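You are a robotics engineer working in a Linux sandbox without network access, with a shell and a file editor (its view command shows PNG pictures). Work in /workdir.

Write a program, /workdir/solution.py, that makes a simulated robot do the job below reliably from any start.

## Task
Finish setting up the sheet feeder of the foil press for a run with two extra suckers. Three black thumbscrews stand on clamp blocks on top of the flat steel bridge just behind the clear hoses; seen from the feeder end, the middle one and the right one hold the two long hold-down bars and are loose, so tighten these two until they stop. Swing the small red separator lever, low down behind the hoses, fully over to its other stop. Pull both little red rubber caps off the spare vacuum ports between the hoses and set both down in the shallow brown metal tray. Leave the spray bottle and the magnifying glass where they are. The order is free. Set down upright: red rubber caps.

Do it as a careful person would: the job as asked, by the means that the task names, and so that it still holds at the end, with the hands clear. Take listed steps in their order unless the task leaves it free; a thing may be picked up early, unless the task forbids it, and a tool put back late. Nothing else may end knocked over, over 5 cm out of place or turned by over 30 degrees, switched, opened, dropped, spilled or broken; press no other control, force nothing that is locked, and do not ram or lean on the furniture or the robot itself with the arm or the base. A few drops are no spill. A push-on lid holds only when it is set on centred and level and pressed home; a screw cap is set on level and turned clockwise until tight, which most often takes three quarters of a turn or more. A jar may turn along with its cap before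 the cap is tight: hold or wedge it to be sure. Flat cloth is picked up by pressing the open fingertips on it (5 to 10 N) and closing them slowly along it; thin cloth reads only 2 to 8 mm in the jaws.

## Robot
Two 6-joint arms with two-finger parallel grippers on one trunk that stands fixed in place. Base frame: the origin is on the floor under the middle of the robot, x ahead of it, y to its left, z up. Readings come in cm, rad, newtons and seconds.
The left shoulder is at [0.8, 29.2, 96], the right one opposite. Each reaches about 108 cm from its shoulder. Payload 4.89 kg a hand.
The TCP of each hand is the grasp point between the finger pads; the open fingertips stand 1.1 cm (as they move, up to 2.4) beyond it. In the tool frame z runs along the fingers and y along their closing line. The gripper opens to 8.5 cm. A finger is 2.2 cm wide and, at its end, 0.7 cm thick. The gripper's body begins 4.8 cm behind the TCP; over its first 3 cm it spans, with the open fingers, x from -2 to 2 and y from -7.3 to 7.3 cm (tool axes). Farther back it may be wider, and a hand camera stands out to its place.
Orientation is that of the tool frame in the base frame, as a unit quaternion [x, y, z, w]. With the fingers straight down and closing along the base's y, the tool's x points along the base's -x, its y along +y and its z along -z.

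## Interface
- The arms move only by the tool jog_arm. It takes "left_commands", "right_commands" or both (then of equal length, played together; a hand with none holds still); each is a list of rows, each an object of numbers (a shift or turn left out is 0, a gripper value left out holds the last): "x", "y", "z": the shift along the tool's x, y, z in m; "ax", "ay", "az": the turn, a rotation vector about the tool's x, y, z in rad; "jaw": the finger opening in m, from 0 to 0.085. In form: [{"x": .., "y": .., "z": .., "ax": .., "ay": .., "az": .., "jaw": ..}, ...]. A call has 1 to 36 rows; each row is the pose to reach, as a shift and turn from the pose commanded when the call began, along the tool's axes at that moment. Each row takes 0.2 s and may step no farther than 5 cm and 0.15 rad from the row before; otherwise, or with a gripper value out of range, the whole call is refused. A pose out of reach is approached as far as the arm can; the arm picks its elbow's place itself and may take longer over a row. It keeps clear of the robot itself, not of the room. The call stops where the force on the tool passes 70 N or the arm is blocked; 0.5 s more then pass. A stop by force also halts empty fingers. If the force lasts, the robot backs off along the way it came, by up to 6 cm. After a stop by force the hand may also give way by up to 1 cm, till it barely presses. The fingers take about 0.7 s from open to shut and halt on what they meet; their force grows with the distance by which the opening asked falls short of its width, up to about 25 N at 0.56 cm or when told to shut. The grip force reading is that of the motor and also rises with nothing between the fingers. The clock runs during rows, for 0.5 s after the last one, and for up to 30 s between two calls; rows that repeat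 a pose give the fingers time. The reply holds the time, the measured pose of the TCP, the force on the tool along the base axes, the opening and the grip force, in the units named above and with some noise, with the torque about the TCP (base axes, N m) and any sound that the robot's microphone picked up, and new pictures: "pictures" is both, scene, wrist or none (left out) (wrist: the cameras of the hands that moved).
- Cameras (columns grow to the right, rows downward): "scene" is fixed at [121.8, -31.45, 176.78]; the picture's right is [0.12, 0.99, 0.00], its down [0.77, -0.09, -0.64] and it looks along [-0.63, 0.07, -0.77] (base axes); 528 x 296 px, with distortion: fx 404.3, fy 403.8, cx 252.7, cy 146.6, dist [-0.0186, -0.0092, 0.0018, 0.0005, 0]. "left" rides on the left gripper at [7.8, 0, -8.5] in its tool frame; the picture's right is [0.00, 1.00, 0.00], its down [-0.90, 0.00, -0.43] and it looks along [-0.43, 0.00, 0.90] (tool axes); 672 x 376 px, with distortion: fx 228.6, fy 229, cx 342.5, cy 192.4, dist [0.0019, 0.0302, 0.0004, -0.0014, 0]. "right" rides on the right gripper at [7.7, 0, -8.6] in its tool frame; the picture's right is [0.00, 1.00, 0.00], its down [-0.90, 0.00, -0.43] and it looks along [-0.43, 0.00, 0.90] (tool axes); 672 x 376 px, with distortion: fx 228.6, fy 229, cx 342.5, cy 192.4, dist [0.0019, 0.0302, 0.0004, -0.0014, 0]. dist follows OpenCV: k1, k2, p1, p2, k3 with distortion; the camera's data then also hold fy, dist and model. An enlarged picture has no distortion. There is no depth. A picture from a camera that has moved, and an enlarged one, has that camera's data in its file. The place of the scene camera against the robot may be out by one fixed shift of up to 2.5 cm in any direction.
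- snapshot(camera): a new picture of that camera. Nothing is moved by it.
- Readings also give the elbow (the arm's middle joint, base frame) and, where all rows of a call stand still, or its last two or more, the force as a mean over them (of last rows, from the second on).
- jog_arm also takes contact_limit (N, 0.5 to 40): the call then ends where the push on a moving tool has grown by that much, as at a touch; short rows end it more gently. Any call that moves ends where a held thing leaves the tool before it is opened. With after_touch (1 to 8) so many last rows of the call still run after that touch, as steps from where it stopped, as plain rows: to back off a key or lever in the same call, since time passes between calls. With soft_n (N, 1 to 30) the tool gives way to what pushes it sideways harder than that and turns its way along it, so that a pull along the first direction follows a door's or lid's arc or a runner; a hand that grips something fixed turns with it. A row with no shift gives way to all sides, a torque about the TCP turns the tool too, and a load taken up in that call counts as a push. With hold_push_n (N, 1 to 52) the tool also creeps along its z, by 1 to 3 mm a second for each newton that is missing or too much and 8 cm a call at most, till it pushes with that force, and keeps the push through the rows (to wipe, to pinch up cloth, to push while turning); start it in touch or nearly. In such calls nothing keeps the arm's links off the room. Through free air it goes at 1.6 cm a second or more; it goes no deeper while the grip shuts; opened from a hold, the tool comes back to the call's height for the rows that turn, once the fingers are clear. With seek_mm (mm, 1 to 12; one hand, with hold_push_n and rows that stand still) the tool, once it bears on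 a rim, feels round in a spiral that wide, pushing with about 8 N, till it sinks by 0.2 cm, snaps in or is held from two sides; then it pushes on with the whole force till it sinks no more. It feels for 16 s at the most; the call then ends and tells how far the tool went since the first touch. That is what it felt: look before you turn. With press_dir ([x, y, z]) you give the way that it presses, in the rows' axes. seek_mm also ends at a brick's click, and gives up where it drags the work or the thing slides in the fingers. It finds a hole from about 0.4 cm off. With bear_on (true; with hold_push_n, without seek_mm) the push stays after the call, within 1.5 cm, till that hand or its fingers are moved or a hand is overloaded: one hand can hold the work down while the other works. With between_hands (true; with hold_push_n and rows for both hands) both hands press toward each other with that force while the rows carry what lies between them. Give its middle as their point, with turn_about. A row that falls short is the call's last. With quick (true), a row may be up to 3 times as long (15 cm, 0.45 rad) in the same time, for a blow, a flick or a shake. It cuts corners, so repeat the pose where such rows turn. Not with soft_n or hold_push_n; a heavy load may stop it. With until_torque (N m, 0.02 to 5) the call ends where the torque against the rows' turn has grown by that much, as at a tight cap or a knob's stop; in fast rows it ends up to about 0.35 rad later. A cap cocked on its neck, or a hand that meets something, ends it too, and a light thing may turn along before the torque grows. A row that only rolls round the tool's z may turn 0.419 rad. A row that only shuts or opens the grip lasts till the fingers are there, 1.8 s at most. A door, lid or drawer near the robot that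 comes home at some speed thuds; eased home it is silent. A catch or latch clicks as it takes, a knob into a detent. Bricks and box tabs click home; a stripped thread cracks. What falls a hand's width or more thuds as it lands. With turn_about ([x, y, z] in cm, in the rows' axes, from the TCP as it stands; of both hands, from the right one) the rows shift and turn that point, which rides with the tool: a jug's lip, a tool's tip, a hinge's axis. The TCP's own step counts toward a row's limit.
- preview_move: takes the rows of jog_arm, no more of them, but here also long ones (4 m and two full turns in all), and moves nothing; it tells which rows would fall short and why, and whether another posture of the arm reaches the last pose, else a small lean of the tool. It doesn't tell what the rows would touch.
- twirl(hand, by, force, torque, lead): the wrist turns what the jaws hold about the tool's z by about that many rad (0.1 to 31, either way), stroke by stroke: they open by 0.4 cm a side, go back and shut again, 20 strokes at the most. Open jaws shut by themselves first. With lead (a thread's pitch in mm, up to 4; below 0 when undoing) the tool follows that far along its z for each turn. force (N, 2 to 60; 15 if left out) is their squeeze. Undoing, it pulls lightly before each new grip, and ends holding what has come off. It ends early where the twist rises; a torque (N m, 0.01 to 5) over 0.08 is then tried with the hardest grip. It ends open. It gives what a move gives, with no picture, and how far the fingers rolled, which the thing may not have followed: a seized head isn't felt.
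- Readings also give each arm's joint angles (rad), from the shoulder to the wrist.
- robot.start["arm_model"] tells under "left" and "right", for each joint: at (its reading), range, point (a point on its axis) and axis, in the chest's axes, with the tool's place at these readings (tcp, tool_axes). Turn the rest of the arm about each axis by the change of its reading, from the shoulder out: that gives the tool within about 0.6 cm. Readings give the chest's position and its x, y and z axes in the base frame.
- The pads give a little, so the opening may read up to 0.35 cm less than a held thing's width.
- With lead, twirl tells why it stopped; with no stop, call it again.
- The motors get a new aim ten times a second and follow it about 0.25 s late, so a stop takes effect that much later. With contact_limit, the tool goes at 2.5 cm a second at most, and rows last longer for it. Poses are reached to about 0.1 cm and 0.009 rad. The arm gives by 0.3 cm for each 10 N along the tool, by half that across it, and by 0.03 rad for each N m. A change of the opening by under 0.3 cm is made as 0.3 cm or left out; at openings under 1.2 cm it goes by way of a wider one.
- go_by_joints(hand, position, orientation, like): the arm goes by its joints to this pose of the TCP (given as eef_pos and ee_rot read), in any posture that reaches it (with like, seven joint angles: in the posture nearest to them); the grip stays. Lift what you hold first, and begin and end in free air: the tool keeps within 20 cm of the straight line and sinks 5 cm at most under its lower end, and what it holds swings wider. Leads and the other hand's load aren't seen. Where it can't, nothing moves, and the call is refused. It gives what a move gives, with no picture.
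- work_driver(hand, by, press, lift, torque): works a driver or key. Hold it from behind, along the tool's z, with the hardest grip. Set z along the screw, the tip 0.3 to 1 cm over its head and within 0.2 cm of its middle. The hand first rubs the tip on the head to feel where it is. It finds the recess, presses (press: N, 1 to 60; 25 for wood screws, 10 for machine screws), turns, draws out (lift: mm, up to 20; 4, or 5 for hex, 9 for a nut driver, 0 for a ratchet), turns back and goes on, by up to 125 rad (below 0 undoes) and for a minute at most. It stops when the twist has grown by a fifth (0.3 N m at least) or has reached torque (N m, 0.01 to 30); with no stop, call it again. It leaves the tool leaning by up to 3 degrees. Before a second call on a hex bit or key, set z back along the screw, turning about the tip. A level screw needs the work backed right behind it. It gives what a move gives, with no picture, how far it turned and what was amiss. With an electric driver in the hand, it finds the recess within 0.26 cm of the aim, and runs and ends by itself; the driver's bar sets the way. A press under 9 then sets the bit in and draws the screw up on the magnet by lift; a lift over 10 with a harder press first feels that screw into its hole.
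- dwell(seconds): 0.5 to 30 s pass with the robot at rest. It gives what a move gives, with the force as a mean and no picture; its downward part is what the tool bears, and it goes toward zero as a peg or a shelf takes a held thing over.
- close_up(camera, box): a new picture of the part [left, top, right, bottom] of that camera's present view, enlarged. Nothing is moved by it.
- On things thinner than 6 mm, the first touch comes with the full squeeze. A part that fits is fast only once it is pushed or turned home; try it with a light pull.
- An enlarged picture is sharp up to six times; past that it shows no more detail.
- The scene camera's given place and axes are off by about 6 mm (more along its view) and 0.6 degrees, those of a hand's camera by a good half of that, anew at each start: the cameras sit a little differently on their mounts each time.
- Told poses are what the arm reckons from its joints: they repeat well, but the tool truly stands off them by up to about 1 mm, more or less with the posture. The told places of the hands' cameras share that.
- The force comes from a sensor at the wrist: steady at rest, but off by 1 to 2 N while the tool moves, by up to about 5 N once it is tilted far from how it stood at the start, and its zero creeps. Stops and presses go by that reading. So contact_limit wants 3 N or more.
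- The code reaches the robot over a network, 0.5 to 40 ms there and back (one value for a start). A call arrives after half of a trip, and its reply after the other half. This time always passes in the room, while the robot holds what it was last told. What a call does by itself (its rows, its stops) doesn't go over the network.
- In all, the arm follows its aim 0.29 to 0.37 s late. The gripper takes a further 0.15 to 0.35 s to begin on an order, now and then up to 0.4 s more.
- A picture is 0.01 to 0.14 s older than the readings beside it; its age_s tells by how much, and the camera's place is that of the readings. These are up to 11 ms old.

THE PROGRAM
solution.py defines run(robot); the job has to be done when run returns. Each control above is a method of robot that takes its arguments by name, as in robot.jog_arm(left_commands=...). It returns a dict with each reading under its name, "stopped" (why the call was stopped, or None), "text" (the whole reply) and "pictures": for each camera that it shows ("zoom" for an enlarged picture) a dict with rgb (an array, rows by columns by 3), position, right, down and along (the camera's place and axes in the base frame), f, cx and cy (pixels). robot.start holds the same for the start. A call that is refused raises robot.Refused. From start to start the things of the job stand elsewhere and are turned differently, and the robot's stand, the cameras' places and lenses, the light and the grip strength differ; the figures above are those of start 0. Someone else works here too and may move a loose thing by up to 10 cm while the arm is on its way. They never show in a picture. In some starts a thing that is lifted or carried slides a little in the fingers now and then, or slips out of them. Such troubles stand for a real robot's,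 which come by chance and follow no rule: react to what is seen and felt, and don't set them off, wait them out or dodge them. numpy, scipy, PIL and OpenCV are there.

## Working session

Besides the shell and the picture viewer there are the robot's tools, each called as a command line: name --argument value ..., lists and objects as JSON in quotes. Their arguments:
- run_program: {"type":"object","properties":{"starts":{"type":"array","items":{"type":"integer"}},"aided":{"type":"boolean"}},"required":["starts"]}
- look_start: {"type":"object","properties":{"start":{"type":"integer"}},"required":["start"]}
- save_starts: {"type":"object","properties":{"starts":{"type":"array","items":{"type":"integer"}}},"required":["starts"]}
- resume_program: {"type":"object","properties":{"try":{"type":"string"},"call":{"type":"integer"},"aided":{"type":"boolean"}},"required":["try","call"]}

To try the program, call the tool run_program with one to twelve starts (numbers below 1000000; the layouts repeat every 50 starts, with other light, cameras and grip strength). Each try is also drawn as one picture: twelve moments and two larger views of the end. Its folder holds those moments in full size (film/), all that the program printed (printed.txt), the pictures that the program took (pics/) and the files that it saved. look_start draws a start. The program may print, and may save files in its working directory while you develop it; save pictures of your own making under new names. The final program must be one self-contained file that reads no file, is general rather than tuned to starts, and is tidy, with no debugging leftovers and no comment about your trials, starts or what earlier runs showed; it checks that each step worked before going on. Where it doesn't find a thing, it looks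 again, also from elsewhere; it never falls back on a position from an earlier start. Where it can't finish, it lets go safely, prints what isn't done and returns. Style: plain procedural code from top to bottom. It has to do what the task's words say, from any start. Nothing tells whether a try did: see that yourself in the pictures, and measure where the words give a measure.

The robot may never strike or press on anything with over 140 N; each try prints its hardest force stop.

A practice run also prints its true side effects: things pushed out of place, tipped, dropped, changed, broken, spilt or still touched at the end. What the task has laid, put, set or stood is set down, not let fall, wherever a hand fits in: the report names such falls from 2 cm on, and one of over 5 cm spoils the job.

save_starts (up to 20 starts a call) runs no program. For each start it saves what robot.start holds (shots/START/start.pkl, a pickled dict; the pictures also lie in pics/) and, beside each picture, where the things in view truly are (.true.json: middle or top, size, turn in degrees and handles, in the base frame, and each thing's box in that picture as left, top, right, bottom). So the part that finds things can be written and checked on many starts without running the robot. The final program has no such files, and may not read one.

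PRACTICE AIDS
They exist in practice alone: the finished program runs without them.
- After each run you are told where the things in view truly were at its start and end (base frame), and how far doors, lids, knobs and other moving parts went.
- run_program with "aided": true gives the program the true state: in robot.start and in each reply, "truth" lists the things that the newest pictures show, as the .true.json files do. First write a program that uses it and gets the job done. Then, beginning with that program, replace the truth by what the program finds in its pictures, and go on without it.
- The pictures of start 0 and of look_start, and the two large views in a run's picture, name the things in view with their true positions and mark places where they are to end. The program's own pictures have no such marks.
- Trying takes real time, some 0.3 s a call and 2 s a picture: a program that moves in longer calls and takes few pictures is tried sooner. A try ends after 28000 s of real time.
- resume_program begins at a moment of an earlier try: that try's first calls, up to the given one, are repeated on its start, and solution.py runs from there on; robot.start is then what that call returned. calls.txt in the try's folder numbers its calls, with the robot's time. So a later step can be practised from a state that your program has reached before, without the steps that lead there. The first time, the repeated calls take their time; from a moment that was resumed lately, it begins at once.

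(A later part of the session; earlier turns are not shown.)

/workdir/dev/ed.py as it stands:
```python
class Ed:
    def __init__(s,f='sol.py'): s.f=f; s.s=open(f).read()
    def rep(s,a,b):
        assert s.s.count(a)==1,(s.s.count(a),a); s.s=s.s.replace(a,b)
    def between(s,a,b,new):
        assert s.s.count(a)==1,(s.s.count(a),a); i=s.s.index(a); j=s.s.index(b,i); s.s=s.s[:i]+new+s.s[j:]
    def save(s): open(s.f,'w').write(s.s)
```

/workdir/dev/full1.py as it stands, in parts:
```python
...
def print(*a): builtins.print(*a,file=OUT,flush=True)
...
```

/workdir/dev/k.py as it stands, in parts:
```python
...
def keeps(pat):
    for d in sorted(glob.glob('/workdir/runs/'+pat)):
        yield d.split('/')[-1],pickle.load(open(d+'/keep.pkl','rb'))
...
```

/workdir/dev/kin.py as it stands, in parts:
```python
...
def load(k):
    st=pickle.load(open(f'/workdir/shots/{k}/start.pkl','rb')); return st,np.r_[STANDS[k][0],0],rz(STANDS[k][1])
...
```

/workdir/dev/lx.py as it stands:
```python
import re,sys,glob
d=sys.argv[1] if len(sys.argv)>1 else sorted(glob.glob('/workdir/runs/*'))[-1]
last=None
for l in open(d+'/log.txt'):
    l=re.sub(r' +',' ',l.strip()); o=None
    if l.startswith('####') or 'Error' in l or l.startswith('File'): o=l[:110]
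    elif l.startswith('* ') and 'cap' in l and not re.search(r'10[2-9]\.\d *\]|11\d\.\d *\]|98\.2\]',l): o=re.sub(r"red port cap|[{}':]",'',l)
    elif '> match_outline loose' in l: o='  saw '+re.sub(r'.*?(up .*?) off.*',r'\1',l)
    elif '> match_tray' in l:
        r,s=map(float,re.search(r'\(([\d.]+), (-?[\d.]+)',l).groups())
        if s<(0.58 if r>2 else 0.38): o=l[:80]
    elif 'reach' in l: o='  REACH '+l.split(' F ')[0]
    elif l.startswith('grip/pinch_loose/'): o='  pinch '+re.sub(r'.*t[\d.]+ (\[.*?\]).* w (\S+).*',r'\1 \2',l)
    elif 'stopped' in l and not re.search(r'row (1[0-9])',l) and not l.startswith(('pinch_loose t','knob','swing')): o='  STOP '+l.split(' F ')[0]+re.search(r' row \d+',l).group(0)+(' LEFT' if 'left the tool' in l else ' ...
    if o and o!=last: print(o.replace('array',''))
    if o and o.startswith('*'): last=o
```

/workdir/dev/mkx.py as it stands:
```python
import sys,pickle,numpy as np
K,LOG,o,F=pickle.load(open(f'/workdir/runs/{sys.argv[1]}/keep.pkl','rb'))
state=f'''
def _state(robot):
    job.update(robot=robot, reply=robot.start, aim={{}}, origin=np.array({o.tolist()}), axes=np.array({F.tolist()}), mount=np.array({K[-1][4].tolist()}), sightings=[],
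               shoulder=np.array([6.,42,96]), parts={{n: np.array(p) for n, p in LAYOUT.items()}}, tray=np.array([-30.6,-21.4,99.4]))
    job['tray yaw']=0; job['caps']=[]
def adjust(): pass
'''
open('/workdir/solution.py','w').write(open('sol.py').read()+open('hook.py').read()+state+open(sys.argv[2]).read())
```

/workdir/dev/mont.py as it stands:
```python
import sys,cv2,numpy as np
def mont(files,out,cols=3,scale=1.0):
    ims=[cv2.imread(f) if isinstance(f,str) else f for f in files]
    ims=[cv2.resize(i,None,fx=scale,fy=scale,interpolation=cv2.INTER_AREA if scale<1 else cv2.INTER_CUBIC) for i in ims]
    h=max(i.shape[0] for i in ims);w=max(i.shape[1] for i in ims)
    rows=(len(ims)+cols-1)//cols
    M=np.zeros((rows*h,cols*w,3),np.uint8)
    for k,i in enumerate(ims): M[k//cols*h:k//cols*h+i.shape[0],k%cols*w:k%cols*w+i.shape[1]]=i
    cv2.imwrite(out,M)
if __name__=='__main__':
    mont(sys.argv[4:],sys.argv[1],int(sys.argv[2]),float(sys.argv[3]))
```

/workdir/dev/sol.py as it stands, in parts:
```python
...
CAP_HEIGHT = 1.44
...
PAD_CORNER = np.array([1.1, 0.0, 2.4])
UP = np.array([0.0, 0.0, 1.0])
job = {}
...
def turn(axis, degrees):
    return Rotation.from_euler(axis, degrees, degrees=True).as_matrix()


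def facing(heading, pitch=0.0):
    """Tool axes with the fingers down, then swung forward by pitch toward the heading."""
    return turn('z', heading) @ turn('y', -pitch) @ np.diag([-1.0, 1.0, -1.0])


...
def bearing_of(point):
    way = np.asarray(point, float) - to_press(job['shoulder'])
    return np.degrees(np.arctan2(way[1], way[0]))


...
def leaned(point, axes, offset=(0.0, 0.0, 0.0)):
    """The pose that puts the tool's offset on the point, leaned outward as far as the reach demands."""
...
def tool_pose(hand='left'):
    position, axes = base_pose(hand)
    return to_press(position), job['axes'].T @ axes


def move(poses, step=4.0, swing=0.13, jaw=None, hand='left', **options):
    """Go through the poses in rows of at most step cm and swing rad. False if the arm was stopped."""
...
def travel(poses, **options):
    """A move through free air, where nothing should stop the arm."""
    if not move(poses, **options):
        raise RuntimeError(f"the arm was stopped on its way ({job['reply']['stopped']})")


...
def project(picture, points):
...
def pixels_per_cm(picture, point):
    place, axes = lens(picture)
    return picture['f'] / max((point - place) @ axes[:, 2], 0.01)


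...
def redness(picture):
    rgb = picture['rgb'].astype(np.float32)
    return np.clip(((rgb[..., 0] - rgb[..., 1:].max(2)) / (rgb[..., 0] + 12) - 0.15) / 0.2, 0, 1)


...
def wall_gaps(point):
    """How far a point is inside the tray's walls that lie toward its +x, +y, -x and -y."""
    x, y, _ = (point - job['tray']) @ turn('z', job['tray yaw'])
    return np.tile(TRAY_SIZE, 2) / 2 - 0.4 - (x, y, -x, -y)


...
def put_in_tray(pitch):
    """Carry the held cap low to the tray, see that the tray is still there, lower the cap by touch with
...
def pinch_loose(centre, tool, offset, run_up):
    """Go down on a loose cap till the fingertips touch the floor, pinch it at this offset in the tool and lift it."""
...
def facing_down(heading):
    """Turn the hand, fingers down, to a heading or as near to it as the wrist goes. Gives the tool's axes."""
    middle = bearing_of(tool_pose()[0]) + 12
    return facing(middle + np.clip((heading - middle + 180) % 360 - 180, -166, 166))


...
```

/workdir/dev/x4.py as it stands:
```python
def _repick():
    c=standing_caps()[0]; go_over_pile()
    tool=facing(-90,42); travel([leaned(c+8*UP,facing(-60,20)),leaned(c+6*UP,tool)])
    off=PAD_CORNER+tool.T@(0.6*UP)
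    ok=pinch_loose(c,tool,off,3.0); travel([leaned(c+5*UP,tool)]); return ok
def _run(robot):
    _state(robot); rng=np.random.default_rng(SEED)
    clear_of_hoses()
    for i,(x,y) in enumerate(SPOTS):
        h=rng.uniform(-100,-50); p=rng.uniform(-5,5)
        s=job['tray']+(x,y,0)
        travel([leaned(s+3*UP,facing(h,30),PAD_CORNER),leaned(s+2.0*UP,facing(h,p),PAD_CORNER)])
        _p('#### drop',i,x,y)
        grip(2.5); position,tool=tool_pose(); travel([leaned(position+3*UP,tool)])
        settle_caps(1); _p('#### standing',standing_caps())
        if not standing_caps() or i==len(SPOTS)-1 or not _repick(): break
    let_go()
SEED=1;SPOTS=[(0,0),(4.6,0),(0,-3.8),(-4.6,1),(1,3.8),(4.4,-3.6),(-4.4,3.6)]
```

```bash
cd /workdir/dev; sed -n 340,482p sol.py
```

```text
def sight(name, picture, reach):
    """Find a part of the press in a close-up and keep the sighting. For the lever, also note its swing."""
    point = job['parts'][name]
    zoom = enlarge(picture, point + 2.5 * UP, 4.0) if name == 'lever' else enlarge(picture, point, 3.0)
    if zoom is None:
        return False
    swings = np.arange(-4.0, LEVER_SWING + 7.0, 2.0)
    if name == 'lever':
        shade, shapes, least = redness(zoom), [lever_shape(swing) for swing in swings], 0.45
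    elif name.endswith('cap'):
        shade, shapes, least = redness(zoom), [cap_shape(turn('y', PORT_TILT))], 0.45
    else:
        shade, shapes, least = darkness(zoom), [knob_shape()], 0.3
    scores, pixels = zip(*match_outline(zoom, shade, point, shapes, reach))
    best = np.argmax(scores)
    if scores[best] < least:
        return False
    if name == 'lever':
        job['swing'] = swings[best]
    job['sightings'].append((name, zoom, pixels[best], pixels_per_cm(zoom, point)))
    return True


def sight_from(name, poses, **options):
    """Look at a part from one pose after another until it is seen, and refine the fit with that."""
    for pose in poses:
        travel([pose], **options)
        if sight(name, look(), 1.0):
            adjust()
            return True
    return False


def measure_parts():
    """Sight the parts from four sides, which also tells how the camera sits on the hand."""
    behind = ['lever', 'right thumbscrew', 'middle thumbscrew']
    views = [
        ([((-25, 8, 111), facing(0, 40))], ['right cap', 'left cap']),
        ([((-22, 6, 118), facing(0, 10)), ((-12, 5, 118), facing(0))], ['right cap'] + behind),
        ([((-10, 0, 118), facing(90))], behind),
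        ([((-5, 7, 117), facing(135))], behind),
    ]
    for way, names in views:
        travel([leaned(*pose) for pose in way])
        picture = look()
        reach = 1.3 if len(job['sightings']) >= 2 else 2.8
        if sum(sight(name, picture, reach) for name in names):
            adjust()
    return len(job['sightings']) >= 7


def find_press():
    for place, heading in (((45, 30), 0), ((38, 55), 45), ((55, 5), 0), ((20, 60), 90), ((58, 45), 20), ((55, -10), -30)):
        job.update(origin=np.zeros(3), axes=np.eye(3), mount=np.zeros(6), sightings=[],
                   parts={name: np.array(point) for name, point in LAYOUT.items()})
        travel([leaned((*place, SAFE_HEIGHT), facing(heading))], jaw=8.5)
        if match_press(look()):
            travel([leaned((-24, 4, 128), facing(0))])
            if match_press(look()) and measure_parts():
                return True
            travel([leaned((-24, 4, 128), facing(0))])
    return False


def match_tray(picture, around, reach, yaws):
    """The best fit of a smooth brown rectangle with a rim near a place on the right housing: score, yaw, middle."""
    cell = 0.2
    half_x, half_y = (int(round(side / 2 / cell)) for side in TRAY_SIZE)
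    steps = np.arange(-reach - 9, reach + 9, cell)
    grid = np.dstack(np.meshgrid(steps, steps, [0.0], indexing='ij'))
    rgb = cv2.GaussianBlur(picture['rgb'].astype(np.float32), (0, 0), 0.8) + 8
    x, y = view_angles(picture)
    past_fingers = np.float32((y < 0.0) | (abs(x) > 0.12 + 2.2 * y * y))

    def mean_over(values, box):
        return cv2.blur(values * seen, box) / np.maximum(cv2.blur(seen, box), 0.35)

    found = []
    for yaw in yaws:
        points = grid @ turn('z', yaw).T + (*around[:2], TRAY_FLOOR + 0.8)
        flat, seen = sample(rgb, picture, points), sample(past_fingers, picture, points)
        edges = np.abs(slopes(np.log(flat.mean(2)), 1.0))
        edges /= np.linalg.norm(edges, axis=2, keepdims=True) + 0.15
        across = edges[..., 1] - edges[..., 0]
        ends = ndimage.maximum_filter1d(mean_over(across, (2 * half_y - 5, 1)), 3, 0)
        sides = ndimage.maximum_filter1d(mean_over(-across, (1, 2 * half_x - 5)), 3, 1)
        rims = np.array([np.roll(ends, half_x, 0), np.roll(ends, -half_x, 0), np.roll(sides, half_y, 1), np.roll(sides, -half_y, 1)])
        brown = np.clip((flat[..., 0] - flat[..., 2]) / flat.mean(2) / 0.05, -1, 1)
        scores = (rims.mean(0) + rims.min(0)) / 2 + mean_over(0.2 * brown - edges.sum(2), (2 * half_y - 14, 2 * half_x - 14))
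        scores[np.linalg.norm(grid, axis=2) > reach] = 0
        _, score, _, (column, row) = cv2.minMaxLoc(scores)
        found.append((score, yaw, np.append(points[row, column, :2], TRAY_FLOOR)))
    return max(found, key=lambda entry: entry[0])


def shows_hollow(picture, centre):
    """Whether a cap seen from above stands on its head, with its dark inside in view."""
    red = sample(picture['rgb'][..., 0], picture, centre + lathe([(radius, 0.5) for radius in (0.15, 0.25, 0.35, 0.42)])[None])
    return np.percentile(red, 20) < 0.55 * np.percentile(red, 90)


def loose_caps(picture, floor, low, high):
    """The caps on a level floor between the corners low and high: for each its centre, and the heading
    of its closed end if it has fallen over, or None if it stands upright."""
    _, _, stats, middles = cv2.connectedComponentsWithStats(np.uint8(redness(picture) > 0.5))
    headings = [None, *range(0, 360, 10)]
    shapes = [cap_shape(np.eye(3) if heading is None else turn('z', heading) @ turn('y', 90)) for heading in headings]
    caps = []
    for area, point in zip(stats[:, cv2.CC_STAT_AREA], on_level(picture, middles, floor + CAP_RADIUS)):
        if (point[:2] < low).any() or (point[:2] > high).any() or not 0.3 < area / pixels_per_cm(picture, point) ** 2 < 5.0:
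            continue
        zoom = enlarge(picture, point, 2.5)
        if zoom is None:
            continue
        scores, pixels = zip(*match_outline(zoom, redness(zoom), point, shapes, 1.0))
        best = np.argmax(scores)
        centre = on_level(zoom, pixels[best], floor + (CAP_RADIUS if best else CAP_HEIGHT / 2))[0]
        if scores[best] > 0.48 and all(np.linalg.norm(centre - other) > 0.7 for other, _ in caps):
            caps.append((centre, 0 if best == 0 and shows_hollow(zoom, centre) else headings[best]))
    return caps


def go_over_pile():
    """Take the hand up to a place over the feeder end from which it turns either way."""
    position, axes = tool_pose()
    travel([leaned(np.append(position[:2], max(position[2], 108)), axes), leaned((-26, -3, 114), facing(0, 10))])


def look_down(place):
    travel([leaned(place, facing(75, -10), CAMERA)])
    return look()


def survey_tray():
    """Find the tray on the right housing, and the caps in and beside it, from straight above."""
    go_over_pile()
    for place in ((-30, -21, 122), (-27, -17, 127), (-34, -15, 125), (-22, -18, 124)):
        picture = look_down(place)
        score, yaw, middle = match_tray(picture, (-26, -22), 15.0, range(-88, 92, 4))
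        if score > 0.52:
            job['tray'], job['tray yaw'] = middle, yaw
            if np.linalg.norm(middle[:2] - place[:2]) > 3.0:
```

```bash
cd /workdir/dev; python lx.py ../runs/021_start1422; grep -n "drop 5" -A45 ../runs/021_start1422/log.txt | cut -c1-170; cat k.py; python - <<'E'
import json
d=json.load(open('/workdir/start0/pics/000_left.json')); print(d.keys())
import glob
print(glob.glob('/workdir/shots/0/*'),glob.glob('/workdir/shots/0/pics/*'))
E
```

```text
#### drop 0 0 0
* right  [-30.2 -22.5 100.1] tilt 97, yaw -118.0
  saw up 0.55 lie 0.75 flip 0.69 at [-30.27 -22.44 99.9 ] #30 0.75
  pinch [-30.08 -22.83 101.98] 1.52
  pinch [-30.08 -22.83 101.98] 1.25
  pinch [-30.08 -22.83 101.98] 1.01
* right  [-28.9 -22. 100.2] tilt 1, yaw -135.0
  saw up 0.77 lie 0.41 flip 0.40 at [-28.96 -22.06 99.9 ] #0 0.77
#### standing [([-29. , -21.99, 100.12])]
#### drop 1 4.6 0
* right  [-25.8 -23.8 100.2] tilt 179, yaw -138.0
  saw up 0.76 lie 0.44 flip 0.41 at [-25.81 -23.9 99.9 ] #0 0.76
  pinch [-26.64 -23.88 101.97] 1.52
  pinch [-26.63 -23.88 101.96] 1.25
  pinch [-26.64 -23.88 101.97] 1.09
* right  [-28.7 -24.5 100.1] tilt 179, yaw 132.0
  saw up 0.75 lie 0.42 flip 0.39 at [-28.68 -24.53 99.9 ] #0 0.75
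  pinch [-28.25 -24.55 101.95] 1.44
  pinch [-28.25 -24.55 101.95] 1.17
  pinch [-28.25 -24.55 101.95] 1.01
* right  [-28.7 -22.1 100.1] tilt 98, yaw 44.0
  saw up 0.55 lie 0.76 flip 0.69 at [-28.77 -21.99 99.9 ] #28 0.76
  pinch [-28.74 -22.48 101.98] 1.52
  pinch [-28.74 -22.48 101.98] 1.21
  pinch [-28.74 -22.48 101.98] 1.01
* right  [-28.7 -22. 100.2] tilt 1, yaw 45.0
  saw up 0.77 lie 0.41 flip 0.39 at [-28.78 -22.06 99.9 ] #0 0.77
#### standing [([-28.83, -21.98, 100.12])]
#### drop 2 0 -3.8
* right  [-30.1 -26.5 100. ] tilt 97, yaw 44.0
  saw up 0.57 lie 0.76 flip 0.72 at [-30.19 -26.5 99.9 ] #28 0.76
  pinch [-30.11 -25.65 101.9 ] 1.52
  pinch [-30.11 -25.65 101.9 ] 1.25
  pinch [-30.11 -25.65 101.9 ] 1.05
* right  [-28.7 -24.8 100. ] tilt 97, yaw 46.0
  saw up 0.56 lie 0.76 flip 0.70 at [-28.75 -24.63 99.9 ] #28 0.76
  pinch [-28.71 -25.06 101.91] 1.52
  pinch [-28.71 -25.06 101.91] 1.25
  pinch [-28.71 -25.06 101.91] 1.05
* right  [-28.7 -22.2 100.2] tilt 1, yaw 42.0
  saw up 0.77 lie 0.41 flip 0.39 at [-28.82 -22.15 99.9 ] #0 0.77
#### standing [([-28.85, -22.07, 100.12])]
#### drop 3 -4.6 1
* right  [-34.2 -22. 100.1] tilt 97, yaw 67.0
  saw up 0.51 lie 0.74 flip 0.67 at [-34.4 -21.91 99.9 ] #30 0.74
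  pinch [-33.58 -21.96 101.99] 1.64
  pinch [-33.58 -21.96 101.99] 1.64
  pinch [-33.58 -21.96 101.99] 1.64
* right  [-28.7 -24.7 100. ] tilt 96, yaw 154.0
  saw up 0.48 lie 0.75 flip 0.67 at [-28.86 -24.67 99.9 ] #3 0.75
  pinch [-28.43 -24.56 101.96] 1.48
  pinch [-28.43 -24.56 101.96] 1.17
  pinch [-28.43 -24.56 101.96] 1.05
* right  [-28.7 -22.2 100.2] tilt 1, yaw 43.0
  saw up 0.77 lie 0.41 flip 0.40 at [-28.75 -22.17 99.9 ] #0 0.77
#### standing [([-28.8 , -22.11, 100.12])]
#### drop 4 1 3.8
* right  [-28.7 -19.2 100.1] tilt 97, yaw 65.0
  saw up 0.56 lie 0.75 flip 0.68 at [-28.86 -19.09 99.9 ] #30 0.75
  pinch [-28.61 -19.48 102.06] 1.52
  pinch [-28.61 -19.48 102.06] 1.25
  pinch [-28.61 -19.48 102.06] 1.01
* right  [-28.7 -22.5 100.2] tilt 1, yaw 45.0
  saw up 0.77 lie 0.41 flip 0.40 at [-28.79 -22.38 99.9 ] #0 0.77
#### standing [([-28.83, -22.31, 100.12])]
#### drop 5 4.4 -3.6
* right  [-25. -26.6 99.9] tilt 93, yaw 72.0
  saw up 0.56 lie 0.74 flip 0.71 at [-25.09 -26.56 99.9 ] #31 0.74
  STOP pinch_loose/stand_up/settle_caps t759.4 [-25.16 -25.68 102.54] row 6
  pinch [-25.15 -25.68 102.65] 1.52
  pinch [-25.15 -25.68 102.65] 1.25
  pinch [-25.15 -25.68 102.77] 0.0
  STOP pinch_loose/stand_up/settle_caps t766.1 [-25.06 -25.69 104.83] row 3 LEFT
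* right  [-24.9 -26.7 99.9] tilt 93, yaw 68.0
  saw up 0.55 lie 0.75 flip 0.72 at [-25.04 -26.63 99.9 ] #30 0.75
  STOP pinch_loose/stand_up/settle_caps t787.8 [-25.03 -25.71 102.5 ] row 7
  pinch [-25.04 -25.7 102.59] 1.48
  pinch [-25.04 -25.7 102.59] 1.21
  pinch [-25.01 -25.71 102.77] 0.0
  STOP pinch_loose/stand_up/settle_caps t795.1 [-25.09 -25.76 104.78] row 3 LEFT
* right  [-25. -26.9 99.9] tilt 93, yaw 47.0
  saw up 0.47 lie 0.75 flip 0.72 at [-25.01 -26.9 99.9 ] #28 0.75
  pinch [-25.09 -26.07 101.89] 1.48
  pinch [-25.09 -26.07 101.89] 1.36
  pinch [-25.09 -26.07 101.89] 1.33
* right  [-35.9 -15.9 100.2] tilt 92, yaw -30.0
  saw up 0.53 lie 0.76 flip 0.72 at [-36.05 -15.74 99.9 ] #32 0.76
  pinch [-35.95 -16.54 102.03] 1.52
  pinch [-35.96 -16.53 102.04] 1.05
  pinch [-35.96 -16.53 102.05] 1.05
* right  [-33.4 -21.9 100. ] tilt 89, yaw -44.0
  saw up 0.52 lie 0.76 flip 0.71 at [-33.52 -21.98 99.9 ] #10 0.76
  pinch [-33.68 -21.09 101.99] 1.44
  pinch [-33.68 -21.09 101.99] 1.17
  pinch [-33.68 -21.09 101.99] 1.09
* right  [-33.7 -21.8 100. ] tilt 89, yaw -43.0
  saw up 0.51 lie 0.75 flip 0.71 at [-33.82 -21.89 99.9 ] #10 0.75
  pinch [-33.8 -21.31 101.98] 1.44
  pinch [-33.8 -21.31 101.98] 1.17
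  pinch [-33.8 -21.31 101.98] 1.09
* right  [-33.7 -20.3 103. ] tilt 74, yaw 139.0
* right  [-33.7 -19.5 100.3] tilt 2, yaw 136.0
  saw up 0.76 lie 0.42 flip 0.41 at [-33.84 -19.43 99.9 ] #0 0.76
#### standing [([-33.84, -19.37, 100.12])]
#### drop 6 -4.4 3.6
* right  [-39.5 -16.7 100.2] tilt 93, yaw -45.0
  saw up 0.38 lie 0.75 flip 0.69 at [-39.68 -16.5 99.9 ] #28 0.75
  pinch [-38.92 -16.36 102.1 ] 1.48
  pinch [-38.92 -16.36 102.11] 1.36
  pinch [-38.93 -16.37 102.11] 1.36
* right  [-33.4 -21.9 100. ] tilt 91, yaw -11.0
  saw up 0.49 lie 0.76 flip 0.69 at [-33.61 -21.9 99.9 ] #1 0.76
  pinch [-33.1 -21.82 102.01] 1.48
  pinch [-33.1 -21.82 102.01] 1.21
  pinch [-33.1 -21.82 102.01] 1.09
* right  [-33.4 -19.6 100.2] tilt 2, yaw 132.0
  saw up 0.77 lie 0.41 flip 0.41 at [-33.52 -19.64 99.9 ] #0 0.77
#### standing [([-33.55, -19.56, 100.12])]
344:#### drop 5 4.4 -3.6
345-grip                 t739.2 [-25.3  -26.53 103.85] F [-0.6  0.2 -0.3] T [-0.06 -0.1  -0.04] w 2.54 0.1
346-                     t740.2 [-25.32 -26.51 106.9 ] F [-0.5 -0.2 -0.3] T [ 0.01 -0.09 -0.06] w 2.54 0.0
347-go_over_pile/survey_tray t742.9 [-25.97  -3.02 114.  ] F [-0.8 -0.2 -0.8] T [ 0.03 -0.14 -0.02] w 2.54 0.0
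348-look_down/survey_tray t745.9 [-28.34 -15.07 112.28] F [-1.3  0.3 -0.5] T [-0.06 -0.16  0.01] w 2.54 0.1
349-      * right red port cap [-25.  -26.6  99.9] {'tilt': 93, 'yaw': 72.0}
350-      * shallow parts tray [-30.3 -22.   99.7] {'tilt': 1, 'yaw': -45.0}
351-  > match_tray (15.0, 0.68, 0, array([-30.2, -22. ,  99.4])) 1.3s
352-  > match_outline loose_caps/survey_tray up 0.56 lie 0.74 flip 0.71 at [-25.09 -26.56  99.9 ] #31 0.74 off [0.06 0.07] 1.2s
353-  > loose_caps [(array([-25.12, -26.49,  99.9 ]), 300)] 1.3s
354-stand_up/settle_caps t755.0 [-25.16 -26.46 109.94] F [-1.1 -0.1 -0.3] T [-0.02 -0.16 -0.03] w 2.54 0.0
355-pinch_loose/stand_up t756.1 [-25.15 -25.66 105.01] F [-0.8 -0.6 -1.1] T [ 0.06 -0.12 -0.02] w 2.54 0.0
356-pinch_loose/stand_up/settle_caps t757.8 [-25.15 -25.69 102.82] F [-0.4 -0.  -0.2] T [-0.02 -0.05 -0.03] w 2.54 0.1
357-pinch_loose/stand_up/settle_caps t759.4 [-25.16 -25.68 102.54] F [-1.1  0.2 -0.1] T [-0.06 -0.18 -0.03] w 2.54 0.0 stopped in row 6 (left hand): the force on the tool
358-pinch_loose/stand_up/settle_caps t761.0 [-25.15 -25.68 102.64] F [-1.  -0.3  0. ] T [ 0.04 -0.14 -0.05] w 1.91 0.0
359-grip/pinch_loose/stand_up/settle_c t762.4 [-25.15 -25.68 102.65] F [-0.8 -0.4 -0.1] T [ 0.04 -0.11 -0.04] w 1.52 0.1
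360-grip/pinch_loose/stand_up/settle_c t763.5 [-25.15 -25.68 102.65] F [-0.8 -0.4 -0.3] T [ 0.04 -0.09 -0.05] w 1.25 0.1
361-grip/pinch_loose/stand_up/settle_c t765.0 [-25.15 -25.68 102.77] F [-1.1  0.5  3.4] T [-0.03 -0.14 -0.05] w 0.0 14.8
362-pinch_loose/stand_up/settle_caps t766.1 [-25.06 -25.69 104.83] F [-0.7  0.3 -1.2] T [-0.04 -0.11 -0.02] w 0.0 18.0 stopped in row 3 (left hand): the held thing left t
363-stand_up/settle_caps t768.8 [-29.19 -21.95 106.42] F [-1.   0.1 -0.7] T [-0.04 -0.15 -0.03] w 0.0 17.8
364-go_over_pile/survey_tray t771.1 [-26.    -2.97 114.  ] F [-1.1 -0.  -0.3] T [-0.01 -0.18 -0.04] w 0.0 18.6
365-look_down/survey_tray t774.0 [-28.46 -15.02 112.33] F [-1.3  0.1 -0.7] T [-0.04 -0.18  0.01] w 0.0 18.7
366-      * right red port cap [-24.9 -26.7  99.9] {'tilt': 93, 'yaw': 68.0}
367-      * shallow parts tray [-30.2 -22.1  99.7] {'tilt': 1, 'yaw': -45.0}
368-  > match_tray (15.0, 0.69, 0, array([-30.2, -22. ,  99.4])) 1.3s
369-  > match_outline loose_caps/survey_tray up 0.55 lie 0.75 flip 0.72 at [-25.04 -26.63  99.9 ] #30 0.75 off [0.06 0.06] 1.2s
370-  > loose_caps [(array([-25.07, -26.57,  99.9 ]), 290)] 1.3s
371-stand_up/settle_caps t783.1 [-25.01 -26.61 109.82] F [-0.9 -0.1 -0.6] T [-0.01 -0.13 -0.03] w 0.0 17.9
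372-pinch_loose/stand_up t784.2 [-25.09 -25.76 104.98] F [-0.4  0.1 -0.4] T [-0.02 -0.06 -0.02] w 2.5 0.1
373-pinch_loose/stand_up/settle_caps t785.9 [-25.04 -25.7  102.75] F [-0.8 -0.1 -0.7] T [ 0.03 -0.13 -0.04] w 2.5 0.1
374-pinch_loose/stand_up/settle_caps t787.8 [-25.03 -25.71 102.5 ] F [-1.1 -0.4  0.2] T [ 0.05 -0.16 -0.03] w 2.5 0.5 stopped in row 7 (left hand): the force on the tool 
375-pinch_loose/stand_up/settle_caps t789.4 [-25.04 -25.7  102.59] F [-0.8  0.3 -0.4] T [-0.07 -0.11 -0.03] w 1.87 0.0
376-grip/pinch_loose/stand_up/settle_c t791.2 [-25.04 -25.7  102.59] F [-1.3  0.2 -0.9] T [-0.05 -0.18 -0.03] w 1.48 0.1
377-grip/pinch_loose/stand_up/settle_c t792.3 [-25.04 -25.7  102.59] F [-1.1  0.5 -0.6] T [-0.1  -0.16 -0.03] w 1.21 0.0
378-grip/pinch_loose/stand_up/settle_c t794.0 [-25.01 -25.71 102.77] F [-1.3  0.6  2.3] T [-0.07 -0.16 -0.04] w 0.0 15.2
379-pinch_loose/stand_up/settle_caps t795.1 [-25.09 -25.76 104.78] F [-1.1 -0.2 -1.1] T [ 0.01 -0.18 -0.04] w 0.0 20.6 stopped in row 3 (left hand): the held thing left t
380-stand_up/settle_caps t797.8 [-29.2  -21.98 106.43] F [-0.8 -0.4 -0.5] T [ 0.04 -0.11 -0.03] w 0.0 19.8
381-go_over_pile/survey_tray t799.9 [-26.04  -3.01 114.07] F [-1.  -0.4 -0.8] T [ 0.06 -0.17 -0.04] w 0.0 20.1
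382-look_down/survey_tray t802.8 [-28.41 -14.99 112.31] F [-0.5  0.6 -0.8] T [-0.12 -0.06  0.  ] w 0.0 20.0
383-      * right red port cap [-25.  -26.9  99.9] {'tilt': 93, 'yaw': 47.0}
384-      * shallow parts tray [-30.4 -22.1  99.7] {'tilt': 1, 'yaw': -46.0}
385-  > match_tray (15.0, 0.68, 0, array([-30.4, -22. ,  99.4])) 1.3s
386-  > match_outline loose_caps/survey_tray up 0.47 lie 0.75 flip 0.72 at [-25.01 -26.9   99.9 ] #28 0.75 off [0.1 0.1] 1.3s
387-  > loose_caps [(array([-25.07, -26.79,  99.9 ]), 270)] 1.4s
388-stand_up/settle_caps t811.9 [-25.06 -26.84 109.91] F [-1.1 -0.  -0.2] T [-0.02 -0.15 -0.03] w 0.0 20.3
389-pinch_loose/stand_up t813.0 [-25.11 -25.98 105.05] F [-1.3  0.4 -0.1] T [-0.05 -0.18 -0.04] w 2.5 0.0
import pickle,glob,sys,numpy as np,cv2
from mont import mont
np.set_printoptions(precision=2,suppress=True,linewidth=200)
def keeps(pat):
    for d in sorted(glob.glob('/workdir/runs/'+pat)):
        yield d.split('/')[-1],pickle.load(open(d+'/keep.pkl','rb'))
if __name__=='__main__':
    ims=[]
    for s,(K,LOG,o,F) in keeps(sys.argv[1]):
        for i,k in enumerate(K):
            if any(k[0].startswith(w) for w in sys.argv[2].split(',')):
                im=np.ascontiguousarray(k[1]['rgb'][:,:,::-1]); cv2.putText(im,f'{s[9:]} {i}',(5,25),0,.9,(0,255,0),2); ims.append(im)
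    mont(ims,'/tmp/m.png',int(sys.argv[3]),float(sys.argv[4]))
dict_keys(['position', 'right', 'down', 'along', 'f', 'cx', 'cy', 'fy', 'dist', 'model', 'age_s'])
['/workdir/shots/0/start.pkl', '/workdir/shots/0/pics'] ['/workdir/shots/0/pics/000_scene.png', '/workdir/shots/0/pics/000_left.json', '/workdir/shots/0/pics/000_left.png', '/workdir/shots/0/pics/000_scene.json', '/workdir/shots/0/pics/000_scene.true.json', '/workdir/shots/0/pics/000_right.true.json', '/workdir/shots/0/pics/000_right.png', '/workdir/shots/0/pics/000_left.true.json', '/workdir/shots/0/pics/000_right.json']
```

```bash
cd /workdir/dev; python - <<'E'
from ed import Ed
e=Ed()
e.between('def stand_up(centre, heading):','def settle_caps', '''def turn_over(centre, heading):
    """Bring the hand over a place by the tray, with the fingers down, toward a heading. Gives the tool's axes."""
    tool = facing_down(heading)
    travel([leaned(centre + 13.0 * UP, facing(-45)), leaned(centre + 10.0 * UP, tool)])
    return leaned(centre + 3.0 * UP, tool)[1]


def turn_back(tool):
    above = job['tray'] + (1.0, 0.0, 7.0)
    move([leaned(above, tool), leaned(above, facing(-35))])


def roll_out(centre, heading):
    """Roll a cap out of a corner of the tray, where no finger fits beside it, under the shut fingertips."""
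    walls = job['tray yaw'] + 90 * np.argsort(wall_gaps(centre))[:2]
    outward = max(walls, key=lambda wall: abs(np.sin(np.radians(wall - heading))))
    inward = turn('z', outward) @ (-1.0, 0.0, 0.0)
    tool = turn_over(centre, outward)
    position = centre - 0.5 * inward - PAD_CORNER[2] * tool[:, 2]
    travel([(position + 2.2 * UP, tool)], step=1.0, jaw=0.0)
    move([(position, tool)], step=0.1, contact_limit=3)
    position = tool_pose()[0] + 3.2 * inward
    move([(position, tool), (position + 2.0 * UP, tool)], step=0.3)
    turn_back(tool)


def stand_up(centre, heading):
    """Stand up a cap that lies free in the tray. One that lies by a wall, or beside the tray, is moved in first."""
    gaps = wall_gaps(centre)
    free = gaps.min() > 2.3
    if free:
        tool, offset = turn_over(centre, heading), (PAD_CORNER[0] + 0.1 - CAP_HEIGHT / 2, 0.0, 2.0)
    else:
        outward = job['tray yaw'] + 90 * np.argmin(gaps) + (0 if gaps.min() > 0 else 180)
        tool, offset = turn_over(centre, outward), (-0.8, 0.0, 2.1)
    held = pinch_loose(centre, tool, offset, 3.0)
    turn_back(tool)
    if held:
        put_in_tray(72 if free else 0)


''')
e.rep('''        if strays:
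            stand_up(*strays[0])
''','''        if strays:
            nearest, next_nearest = np.sort(wall_gaps(strays[0][0]))[:2]
            if nearest > 0 and next_nearest < 1.8:
                roll_out(*strays[0])
            else:
                stand_up(*strays[0])
''')
e.rep('''def facing_down(heading):
    """Turn the hand, fingers down, to a heading or as near to it as the wrist goes. Gives the tool's axes."""
    middle = bearing_of(tool_pose()[0]) + 12
    return facing(middle + np.clip((heading - middle + 180) % 360 - 180, -166, 166))


''','')
e.rep('''    """Bring the hand over a place by the tray, with the fingers down, toward a heading. Gives the tool's axes."""
    tool = facing_down(heading)
''','''    """Bring the hand, fingers down, over a place by the tray, and turn it to a heading or as near to that as
    the wrist goes. Gives the tool's axes."""
    middle = bearing_of(tool_pose()[0]) + 12
    tool = facing(middle + np.clip((heading - middle + 180) % 360 - 180, -166, 166))
''')
e.save()
E
sed -i 's/^SEED=.*/SEED=1;SPOTS=[(4.4,-3.0),(-4.6,4.6),(4.6,4.6),(-4.6,-3.0),(4.6,-3.0)]/' x4.py; python mkx.py 017_start1422 x4.py; cat mont.py
```

```text
import sys,cv2,numpy as np
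def mont(files,out,cols=3,scale=1.0):
    ims=[cv2.imread(f) if isinstance(f,str) else f for f in files]
    ims=[cv2.resize(i,None,fx=scale,fy=scale,interpolation=cv2.INTER_AREA if scale<1 else cv2.INTER_CUBIC) for i in ims]
    h=max(i.shape[0] for i in ims);w=max(i.shape[1] for i in ims)
    rows=(len(ims)+cols-1)//cols
    M=np.zeros((rows*h,cols*w,3),np.uint8)
    for k,i in enumerate(ims): M[k//cols*h:k//cols*h+i.shape[0],k%cols*w:k%cols*w+i.shape[1]]=i
    cv2.imwrite(out,M)
if __name__=='__main__':
    mont(sys.argv[4:],sys.argv[1],int(sys.argv[2]),float(sys.argv[3]))
```

resume_program --try "017_start1422" --call 97 --aided true

```text
start 1422: the program ran to its end; ended at 598 s after 188 calls; force stops 0; side effects: none; picture: runs/022_start1422/film.png
truly, at the start (base frame, cm): near left bar thumbscrew middle [55.6, 71.1, 96.8], turned to 60.0 degrees (shut 0.0, open 120.0); red separator lever middle [57.6, 56.9, 92.6], turned to 0.0 degrees (shut 0.0, open 40.0); near right bar thumbscrew middle [63.0, 63.7, 96.9], turned to 60.0 degrees (shut 0.0, open 120.0); right red port cap middle [48.6, 56.1, 98.2], turned -46.0 degrees; shallow parts tray top [56.6, 26.9, 99.4], turned -45.0 degrees; left red port cap middle [43.6, 61.1, 98.2], turned -46.0 degrees; spray bottle middle [55.3, 7.1, 101.5], turned -117.0 degrees; magnifying glass middle [67.2, -3.0, 88.9], turned -41.0 degrees; middle sucker hose middle [48.0, 59.0, 102.2]; right sucker hose middle [55.5, 51.4, 101.6]; spray bottle trigger middle [57.0, 10.4, 110.5], turned to -0.0 degrees (shut 0.0, open 20.0); left sucker hose middle [41.1, 66.0, 101.2]; main vacuum hose middle [66.0, 45.6, 101.3]; sucker carriage middle [48.5, 57.9, 90.2], slid to -0.0 (shut 0.0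, open 5.0); sucker bar middle [49.2, 56.6, 89.8], slid to -0.02 (shut 0.0, open 0.8); shallow parts tray middle [56.6, 26.9, 99.7], turned -45.0 degrees
truly, at the end (base frame, cm): near left bar thumbscrew middle [55.6, 71.1, 96.8], turned to -0.0 degrees (shut 0.0, open 120.0); red separator lever middle [58.3, 57.6, 92.2], turned to 40.0 degrees (shut 0.0, open 40.0); near right bar thumbscrew middle [63.0, 63.7, 96.9], turned to -0.0 degrees (shut 0.0, open 120.0); right red port cap middle [58.5, 32.2, 100.3], turned -49.0 degrees; shallow parts tray top [56.9, 26.8, 99.4], turned -45.0 degrees; spray bottle middle [55.3, 7.1, 101.5], turned -117.0 degrees; magnifying glass middle [67.2, -3.0, 88.9], turned -41.0 degrees; middle sucker hose middle [48.0, 59.0, 102.2]; right sucker hose middle [55.5, 51.4, 101.6]; left sucker hose middle [41.1, 66.0, 101.2]; main vacuum hose middle [66.0, 45.6, 101.3]; grey sensor cable middle [40.1, 75.2, 99.1]; sucker carriage middle [48.5, 57.9, 90.2], slid to -0.0 (shut 0.0, open 5.0); sucker bar middle [49.2, 56.6, 89.8], slid to -0.02 (shut 0.0, open 0.8); spare clamp thumbscrew middle [47.0, 79.8, 96.9], turned to 0.0 degrees (shut 0.0, open 120.0); middle strap thumbscrew middle [61.2, 68.9, 93.8], turned to 0.0 degrees (shut 0.0, open 120.0)
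truly, parts that move: near left bar thumbscrew turns from 0 (shut) to 120 (open) degrees: 60 at the start, -0 to 60 on the way, -0 at the end; red separator lever turns from 0 (shut) to 40 (open) degrees: 0 at the start, 0 to 40 on the way, 40 at the end; near right bar thumbscrew turns from 0 (shut) to 120 (open) degrees: 60 at the start, -0 to 60 on the way, -0 at the end; spray bottle trigger turns from 0 (shut) to 20 (open) degrees: -0 at the start, -0 to -0 on the way, -0 at the end; sucker carriage slides from 0 (shut) to 50 (open) mm: -0 at the start, -0 to -0 on the way, -0 at the end; sucker bar slides from 0 (shut) to 8 (open) mm: -0.2 at the start, -0.2 to -0.2 on the way, -0.2 at the end; pile table slides from 0 (shut) to -100 (open) mm: -0 at the start, -0 to -0 on the way, -0 at the end; air blast knob turns from -120 (shut) to 120 (open) degrees: 0 at the start, 0 to 0 on the way, 0 at the end
```

```bash
cd /workdir/dev; python lx.py; grep "parts tray" ../runs/022_start1422/log.txt | uniq | cut -c1-100; grep roll_out ../runs/022_start1422/log.txt | cut -c1-150; tail -30 ../runs/022_start1422/log.txt | cut -c1-150
```

```text
#### drop 0 4.4 -3.0
* right  [-25.5 -26.6 100.1] tilt 179, yaw -120.0
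  saw up 0.73 lie 0.46 flip 0.38 at [-25.37 -26.77 99.9 ] #0 0.73
  STOP roll_out/settle_caps t186.8 [-25.35 -27.09 103.12] row 20
* right  [-25.4 -26.3 100.1] tilt 179, yaw -119.0
  saw up 0.74 lie 0.46 flip 0.40 at [-25.38 -26.59 99.9 ] #0 0.74
  STOP roll_out/settle_caps t213.8 [-25.41 -26.93 103.12] row 20
* right  [-25.5 -25.1 100. ] tilt 97, yaw -131.0
  saw up 0.50 lie 0.76 flip 0.71 at [-25.64 -24.96 99.9 ] #28 0.76
  STOP roll_out/settle_caps t240.7 [-25.23 -24.93 102.85] row 20
* right  [-25.9 -25.1 100. ] tilt 93, yaw -134.0
  saw up 0.53 lie 0.75 flip 0.70 at [-25.93 -25.06 99.9 ] #28 0.75
  pinch [-26.84 -25.02 102.04] 1.48
  pinch [-26.84 -25.02 102.04] 1.36
  pinch [-26.84 -25.02 102.05] 1.36
* right  [-28.9 -24.7 100. ] tilt 92, yaw 137.0
  saw up 0.50 lie 0.74 flip 0.67 at [-28.87 -24.62 99.9 ] #19 0.74
  pinch [-28.94 -23.79 101.95] 1.48
  pinch [-28.93 -23.78 101.96] 1.36
  pinch [-28.94 -23.79 101.96] 1.36
* right  [-28.9 -24.5 100. ] tilt 92, yaw 134.0
  saw up 0.49 lie 0.75 flip 0.67 at [-28.93 -24.48 99.9 ] #19 0.75
  pinch [-29.52 -24.48 101.93] 1.48
  pinch [-29.52 -24.48 101.93] 1.17
  pinch [-29.52 -24.48 101.93] 1.05
* right  [-28.9 -23. 103. ] tilt 78, yaw -129.0
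* right  [-28.8 -22.1 100.2] tilt 1, yaw -108.0
  saw up 0.77 lie 0.41 flip 0.39 at [-28.94 -22.09 99.9 ] #0 0.77
#### standing [([-28.98, -22.02, 100.12])]
#### drop 1 -4.6 4.6
* right  [-35.7 -18.1 100.1] tilt 92, yaw 135.0
  saw up 0.44 lie 0.76 flip 0.70 at [-35.81 -17.91 99.9 ] #28 0.76
* right  [-34. -18.1 100.1] tilt 92, yaw -45.0
  saw up 0.47 lie 0.76 flip 0.70 at [-34.09 -17.94 99.9 ] #28 0.76
  pinch [-34.13 -18.75 102.2 ] 1.48
  pinch [-34.13 -18.75 102.21] 1.21
  pinch [-34.13 -18.75 102.22] 1.05
* right  [-28.4 -24.6 100. ] tilt 90, yaw -46.0
  saw up 0.56 lie 0.75 flip 0.71 at [-28.58 -24.66 99.9 ] #10 0.75
  pinch [-28.64 -24.05 101.98] 1.56
  pinch [-28.64 -24.05 101.98] 1.25
  pinch [-28.64 -24.05 101.98] 1.09
* right  [-28.4 -22.2 100.2] tilt 1, yaw 134.0
  saw up 0.77 lie 0.41 flip 0.39 at [-28.53 -22.17 99.9 ] #0 0.77
#### standing [([-28.57, -22.09, 100.12])]
#### drop 2 4.6 4.6
* right  [-25.3 -19.2 100.3] tilt 179, yaw -49.0
#### standing []
      * shallow parts tray [-30.4 -21.6  99.7] {'tilt': 1, 'yaw': -45.0}
      * shallow parts tray [-30.5 -21.5  99.7] {'tilt': 1, 'yaw': -45.0}
      * shallow parts tray [-30.5 -21.5  99.7] {'tilt': 1, 'yaw': -44.0}
      * shallow parts tray [-30.4 -21.6  99.7] {'tilt': 1, 'yaw': -45.0}
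      * shallow parts tray [-30.1 -21.7  99.7] {'tilt': 1, 'yaw': -45.0}
      * shallow parts tray [-30.3 -21.7  99.7] {'tilt': 1, 'yaw': -45.0}
      * shallow parts tray [-30.3 -21.9  99.7] {'tilt': 1, 'yaw': -45.0}
turn_over/roll_out   t180.3 [-25.37 -26.62 110.15] F [-0.9 -0.9 -0.1] T [ 0.11 -0.09 -0.02] w 2.54 0.0
roll_out/settle_caps t182.2 [-25.34 -27.09 104.78] F [-0.8 -0.5 -0.5] T [ 0.07 -0.1  -0.03] w 0.0 18.2
roll_out/settle_caps t186.8 [-25.35 -27.09 103.12] F [-0.9 -0.4  0.5] T [ 0.03 -0.11 -0.03] w 0.0 15.5 stopped in row 20 (left hand): the force on the
roll_out/settle_caps t191.1 [-25.31 -23.84 105.14] F [-0.4 -0.7 -0.7] T [ 0.06 -0.05 -0.05] w 0.0 18.2
turn_back/roll_out/settle_caps t193.8 [-29.38 -21.58 106.38] F [-0.5 -0.6 -0.6] T [ 0.06 -0.05 -0.03] w 0.0 18.1
turn_over/roll_out   t207.3 [-25.42 -26.46 110.07] F [-0.2 -0.2  0.1] T [ 0.02 -0.01 -0.01] w 0.0 17.7
roll_out/settle_caps t209.3 [-25.45 -26.93 104.73] F [-1.1 -0.1 -0.2] T [ 0.01 -0.13  0.  ] w 0.0 18.5
roll_out/settle_caps t213.8 [-25.41 -26.93 103.12] F [-1.1 -0.6  0.4] T [ 0.06 -0.14  0.  ] w 0.0 15.3 stopped in row 20 (left hand): the force on the
roll_out/settle_caps t218.1 [-25.45 -23.68 105.1 ] F [-0.7 -0.  -0.6] T [ 0.01 -0.06 -0.04] w 0.0 17.9
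turn_back/roll_out/settle_caps t220.8 [-29.44 -21.58 106.4 ] F [-0.9 -0.1 -1. ] T [-0.03 -0.13 -0.02] w 0.0 17.9
turn_over/roll_out   t234.2 [-25.69 -24.96 109.92] F [-0.9 -0.6  0.1] T [ 0.08 -0.1  -0.03] w 0.0 18.0
roll_out/settle_caps t236.1 [-25.26 -24.94 104.53] F [-1.  -0.7 -0.1] T [ 0.09 -0.12 -0.03] w 0.0 18.0
roll_out/settle_caps t240.7 [-25.23 -24.93 102.85] F [-0.5 -0.8  0.9] T [ 0.12 -0.02 -0.01] w 0.0 18.0 stopped in row 20 (left hand): the force on the
roll_out/settle_caps t245.0 [-28.38 -24.92 104.86] F [-1.3 -0.3 -0.1] T [ 0.04 -0.16 -0.04] w 0.0 18.1
turn_back/roll_out/settle_caps t246.9 [-29.39 -21.4  106.42] F [-0.6 -0.5 -0.4] T [ 0.07 -0.07 -0.02] w 0.0 18.7
turn_over/roll_out   t431.3 [-35.77 -17.98 109.91] F [-1.2 -0.4 -0.3] T [ 0.04 -0.15 -0.01] w 2.5 0.0
roll_out/settle_caps t433.2 [-36.29 -17.94 104.48] F [-0.8 -0.6 -0.7] T [ 0.05 -0.09 -0.02] w 0.0 20.1
roll_out/settle_caps t437.6 [-36.28 -17.98 102.98] F [-0.4 -0.3  0.4] T [ 0.02 -0.04 -0.02] w 0.0 20.1 stopped in row 19 (left hand): the force on the
roll_out/settle_caps t441.9 [-33.07 -17.95 104.98] F [-0.4 -0.5 -0.6] T [ 0.05 -0.02 -0.05] w 0.0 20.7
turn_back/roll_out/settle_caps t447.0 [-29.44 -21.79 106.41] F [-0.8 -0.1 -0.8] T [-0.01 -0.11 -0.03] w 0.0 20.2
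pinch_loose          t564.5 [-28.51 -21.44 102.08] F [-1.  -0.7 -2.2] T [-0.16 -0.08  0.1 ] w 1.83 0.1
grip/pinch_loose     t566.3 [-28.51 -21.44 102.08] F [-0.9 -0.9 -2.2] T [-0.14 -0.08  0.1 ] w 1.44 0.0
grip/pinch_loose     t567.4 [-28.51 -21.44 102.08] F [-0.9 -0.8 -2.5] T [-0.18 -0.08  0.1 ] w 1.17 0.1
grip/pinch_loose     t569.0 [-28.51 -21.44 102.08] F [-1.3 -0.6 -2. ] T [-0.15 -0.11  0.13] w 1.09 25.0
pinch_loose          t570.5 [-28.55 -19.28 104.27] F [-0.3 -0.8 -2.2] T [-0.13 -0.03  0.02] w 1.09 24.4
                     t571.4 [-28.52 -22.09 105.13] F [-0.6 -0.5 -1.9] T [-0.16 -0.05  0.07] w 1.09 24.7
                     t573.5 [-25.48 -18.1  103.89] F [-0.9 -0.2 -1. ] T [ 0.   -0.14 -0.03] w 1.09 24.6
#### drop 2 4.6 4.6
grip                 t575.0 [-25.49 -18.11 103.88] F [-0.4 -0.  -1.2] T [-0.04 -0.08 -0.03] w 2.5 0.1
                     t575.9 [-25.47 -18.09 106.86] F [-0.6  0.1 -1.4] T [-0.01 -0.06 -0.01] w 2.5 0.1
go_over_pile/survey_tray t579.2 [-26.    -3.01 114.04] F [-0.7  0.4 -1.1] T [-0.08 -0.14 -0.02] w 2.5 0.1
look_down/survey_tray t582.1 [-28.39 -15.06 112.27] F [-0.4  0.8 -1.1] T [-0.16 -0.01  0.  ] w 2.5 0.1
      * right red port cap [-25.3 -19.2 100.3] {'tilt': 179, 'yaw': -49.0}
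      * shallow parts tray [-30.3 -21.9  99.7] {'tilt': 1, 'yaw': -45.0}
  > match_tray (15.0, 0.68, 0, array([-30.2, -21.8,  99.4])) 1.4s
  > loose_caps [] 0.1s
go_over_pile/fetch_from_pile t587.6 [-26.    -2.99 114.04] F [-0.8  0.1 -0.7] T [-0.03 -0.13 -0.02] w 2.5 0.0
look_down/fetch_from_pile t590.5 [-23.28   8.99 114.31] F [-0.4 -0.1 -0.9] T [-0.04 -0.04 -0.02] w 2.5 0.0
      * right red port cap [-25.3 -19.2 100.3] {'tilt': 179, 'yaw': -49.0}
      * left red port cap [-15.5  11.8  98.2] {'tilt': 21, 'yaw': -46.0}
  > loose_caps [] 0.1s
look_down/fetch_from_pile t592.6 [-30.41  12.03 112.3 ] F [-0.4  0.6 -0.9] T [-0.08 -0.07 -0.02] w 2.5 0.2
      * right red port cap [-25.3 -19.2 100.3] {'tilt': 179, 'yaw': -49.0}
      * left red port cap [-15.5  11.8  98.2] {'tilt': 21, 'yaw': -46.0}
  > loose_caps [] 0.1s
look_down/fetch_from_pile t595.2 [-18.33   5.94 117.21] F [-0.9 -0.1 -0.9] T [-0.03 -0.13 -0.03] w 2.5 0.1
      * right red port cap [-25.3 -19.2 100.3] {'tilt': 179, 'yaw': -49.0}
  > loose_caps [] 0.1s
#### standing []
let_go               t597.7 [-18.4    5.95 126.01] F [-0.7  0.1 -1.7] T [-0.09 -0.09 -0.04] w 2.5 0.0
```

```bash
cd /workdir/dev; python - <<'E'
from k import *
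import sol
for s,(K,LOG,o,F) in keeps('022*'):
    idx=[i for i,k in enumerate(K) if k[0].startswith('look/look_down/survey')]
    print([k[0] for k in K[-6:]])
    sol.job.update(origin=o,axes=F,mount=K[-1][4])
    ims=[]
    for i,pt in ((len(K)-4,(-25.3,-19.2,100.5)),(0,(-25.5,-26.6,100.5))):
        p=K[i][1]; u,v=sol.project(p,np.array(pt)).astype(int)
        c=p['rgb'][v-20:v+20,u-20:u+20]; r=sol.redness(p)[v-20:v+20,u-20:u+20]
        print(K[i][0],(r>0.5).sum(),(r>0.2).sum(),sol.pixels_per_cm(p,np.array(pt))**2, cv2.connectedComponentsWithStats(np.uint8(r>0.5))[2][:,4])
        ims+=[np.ascontiguousarray(c[:,:,::-1]),np.dstack([np.uint8(r*255)]*3)]
    mont(ims,'/tmp/m.png',4,6)
E
```

```text
['look/look_down/survey_tray/settle_', 'zoom enlarge/loose_caps/survey_tray', 'look/look_down/survey_tray/settle_', 'look/look_down/fetch_from_pile/set', 'look/look_down/fetch_from_pile/set', 'look/look_down/fetch_from_pile/set']
look/look_down/survey_tray/settle_ 34 72 123.30516021080403 [1566   34]
look/look_down/survey_tray/settle_ 201 222 150.83214908267868 [1399  201]
```

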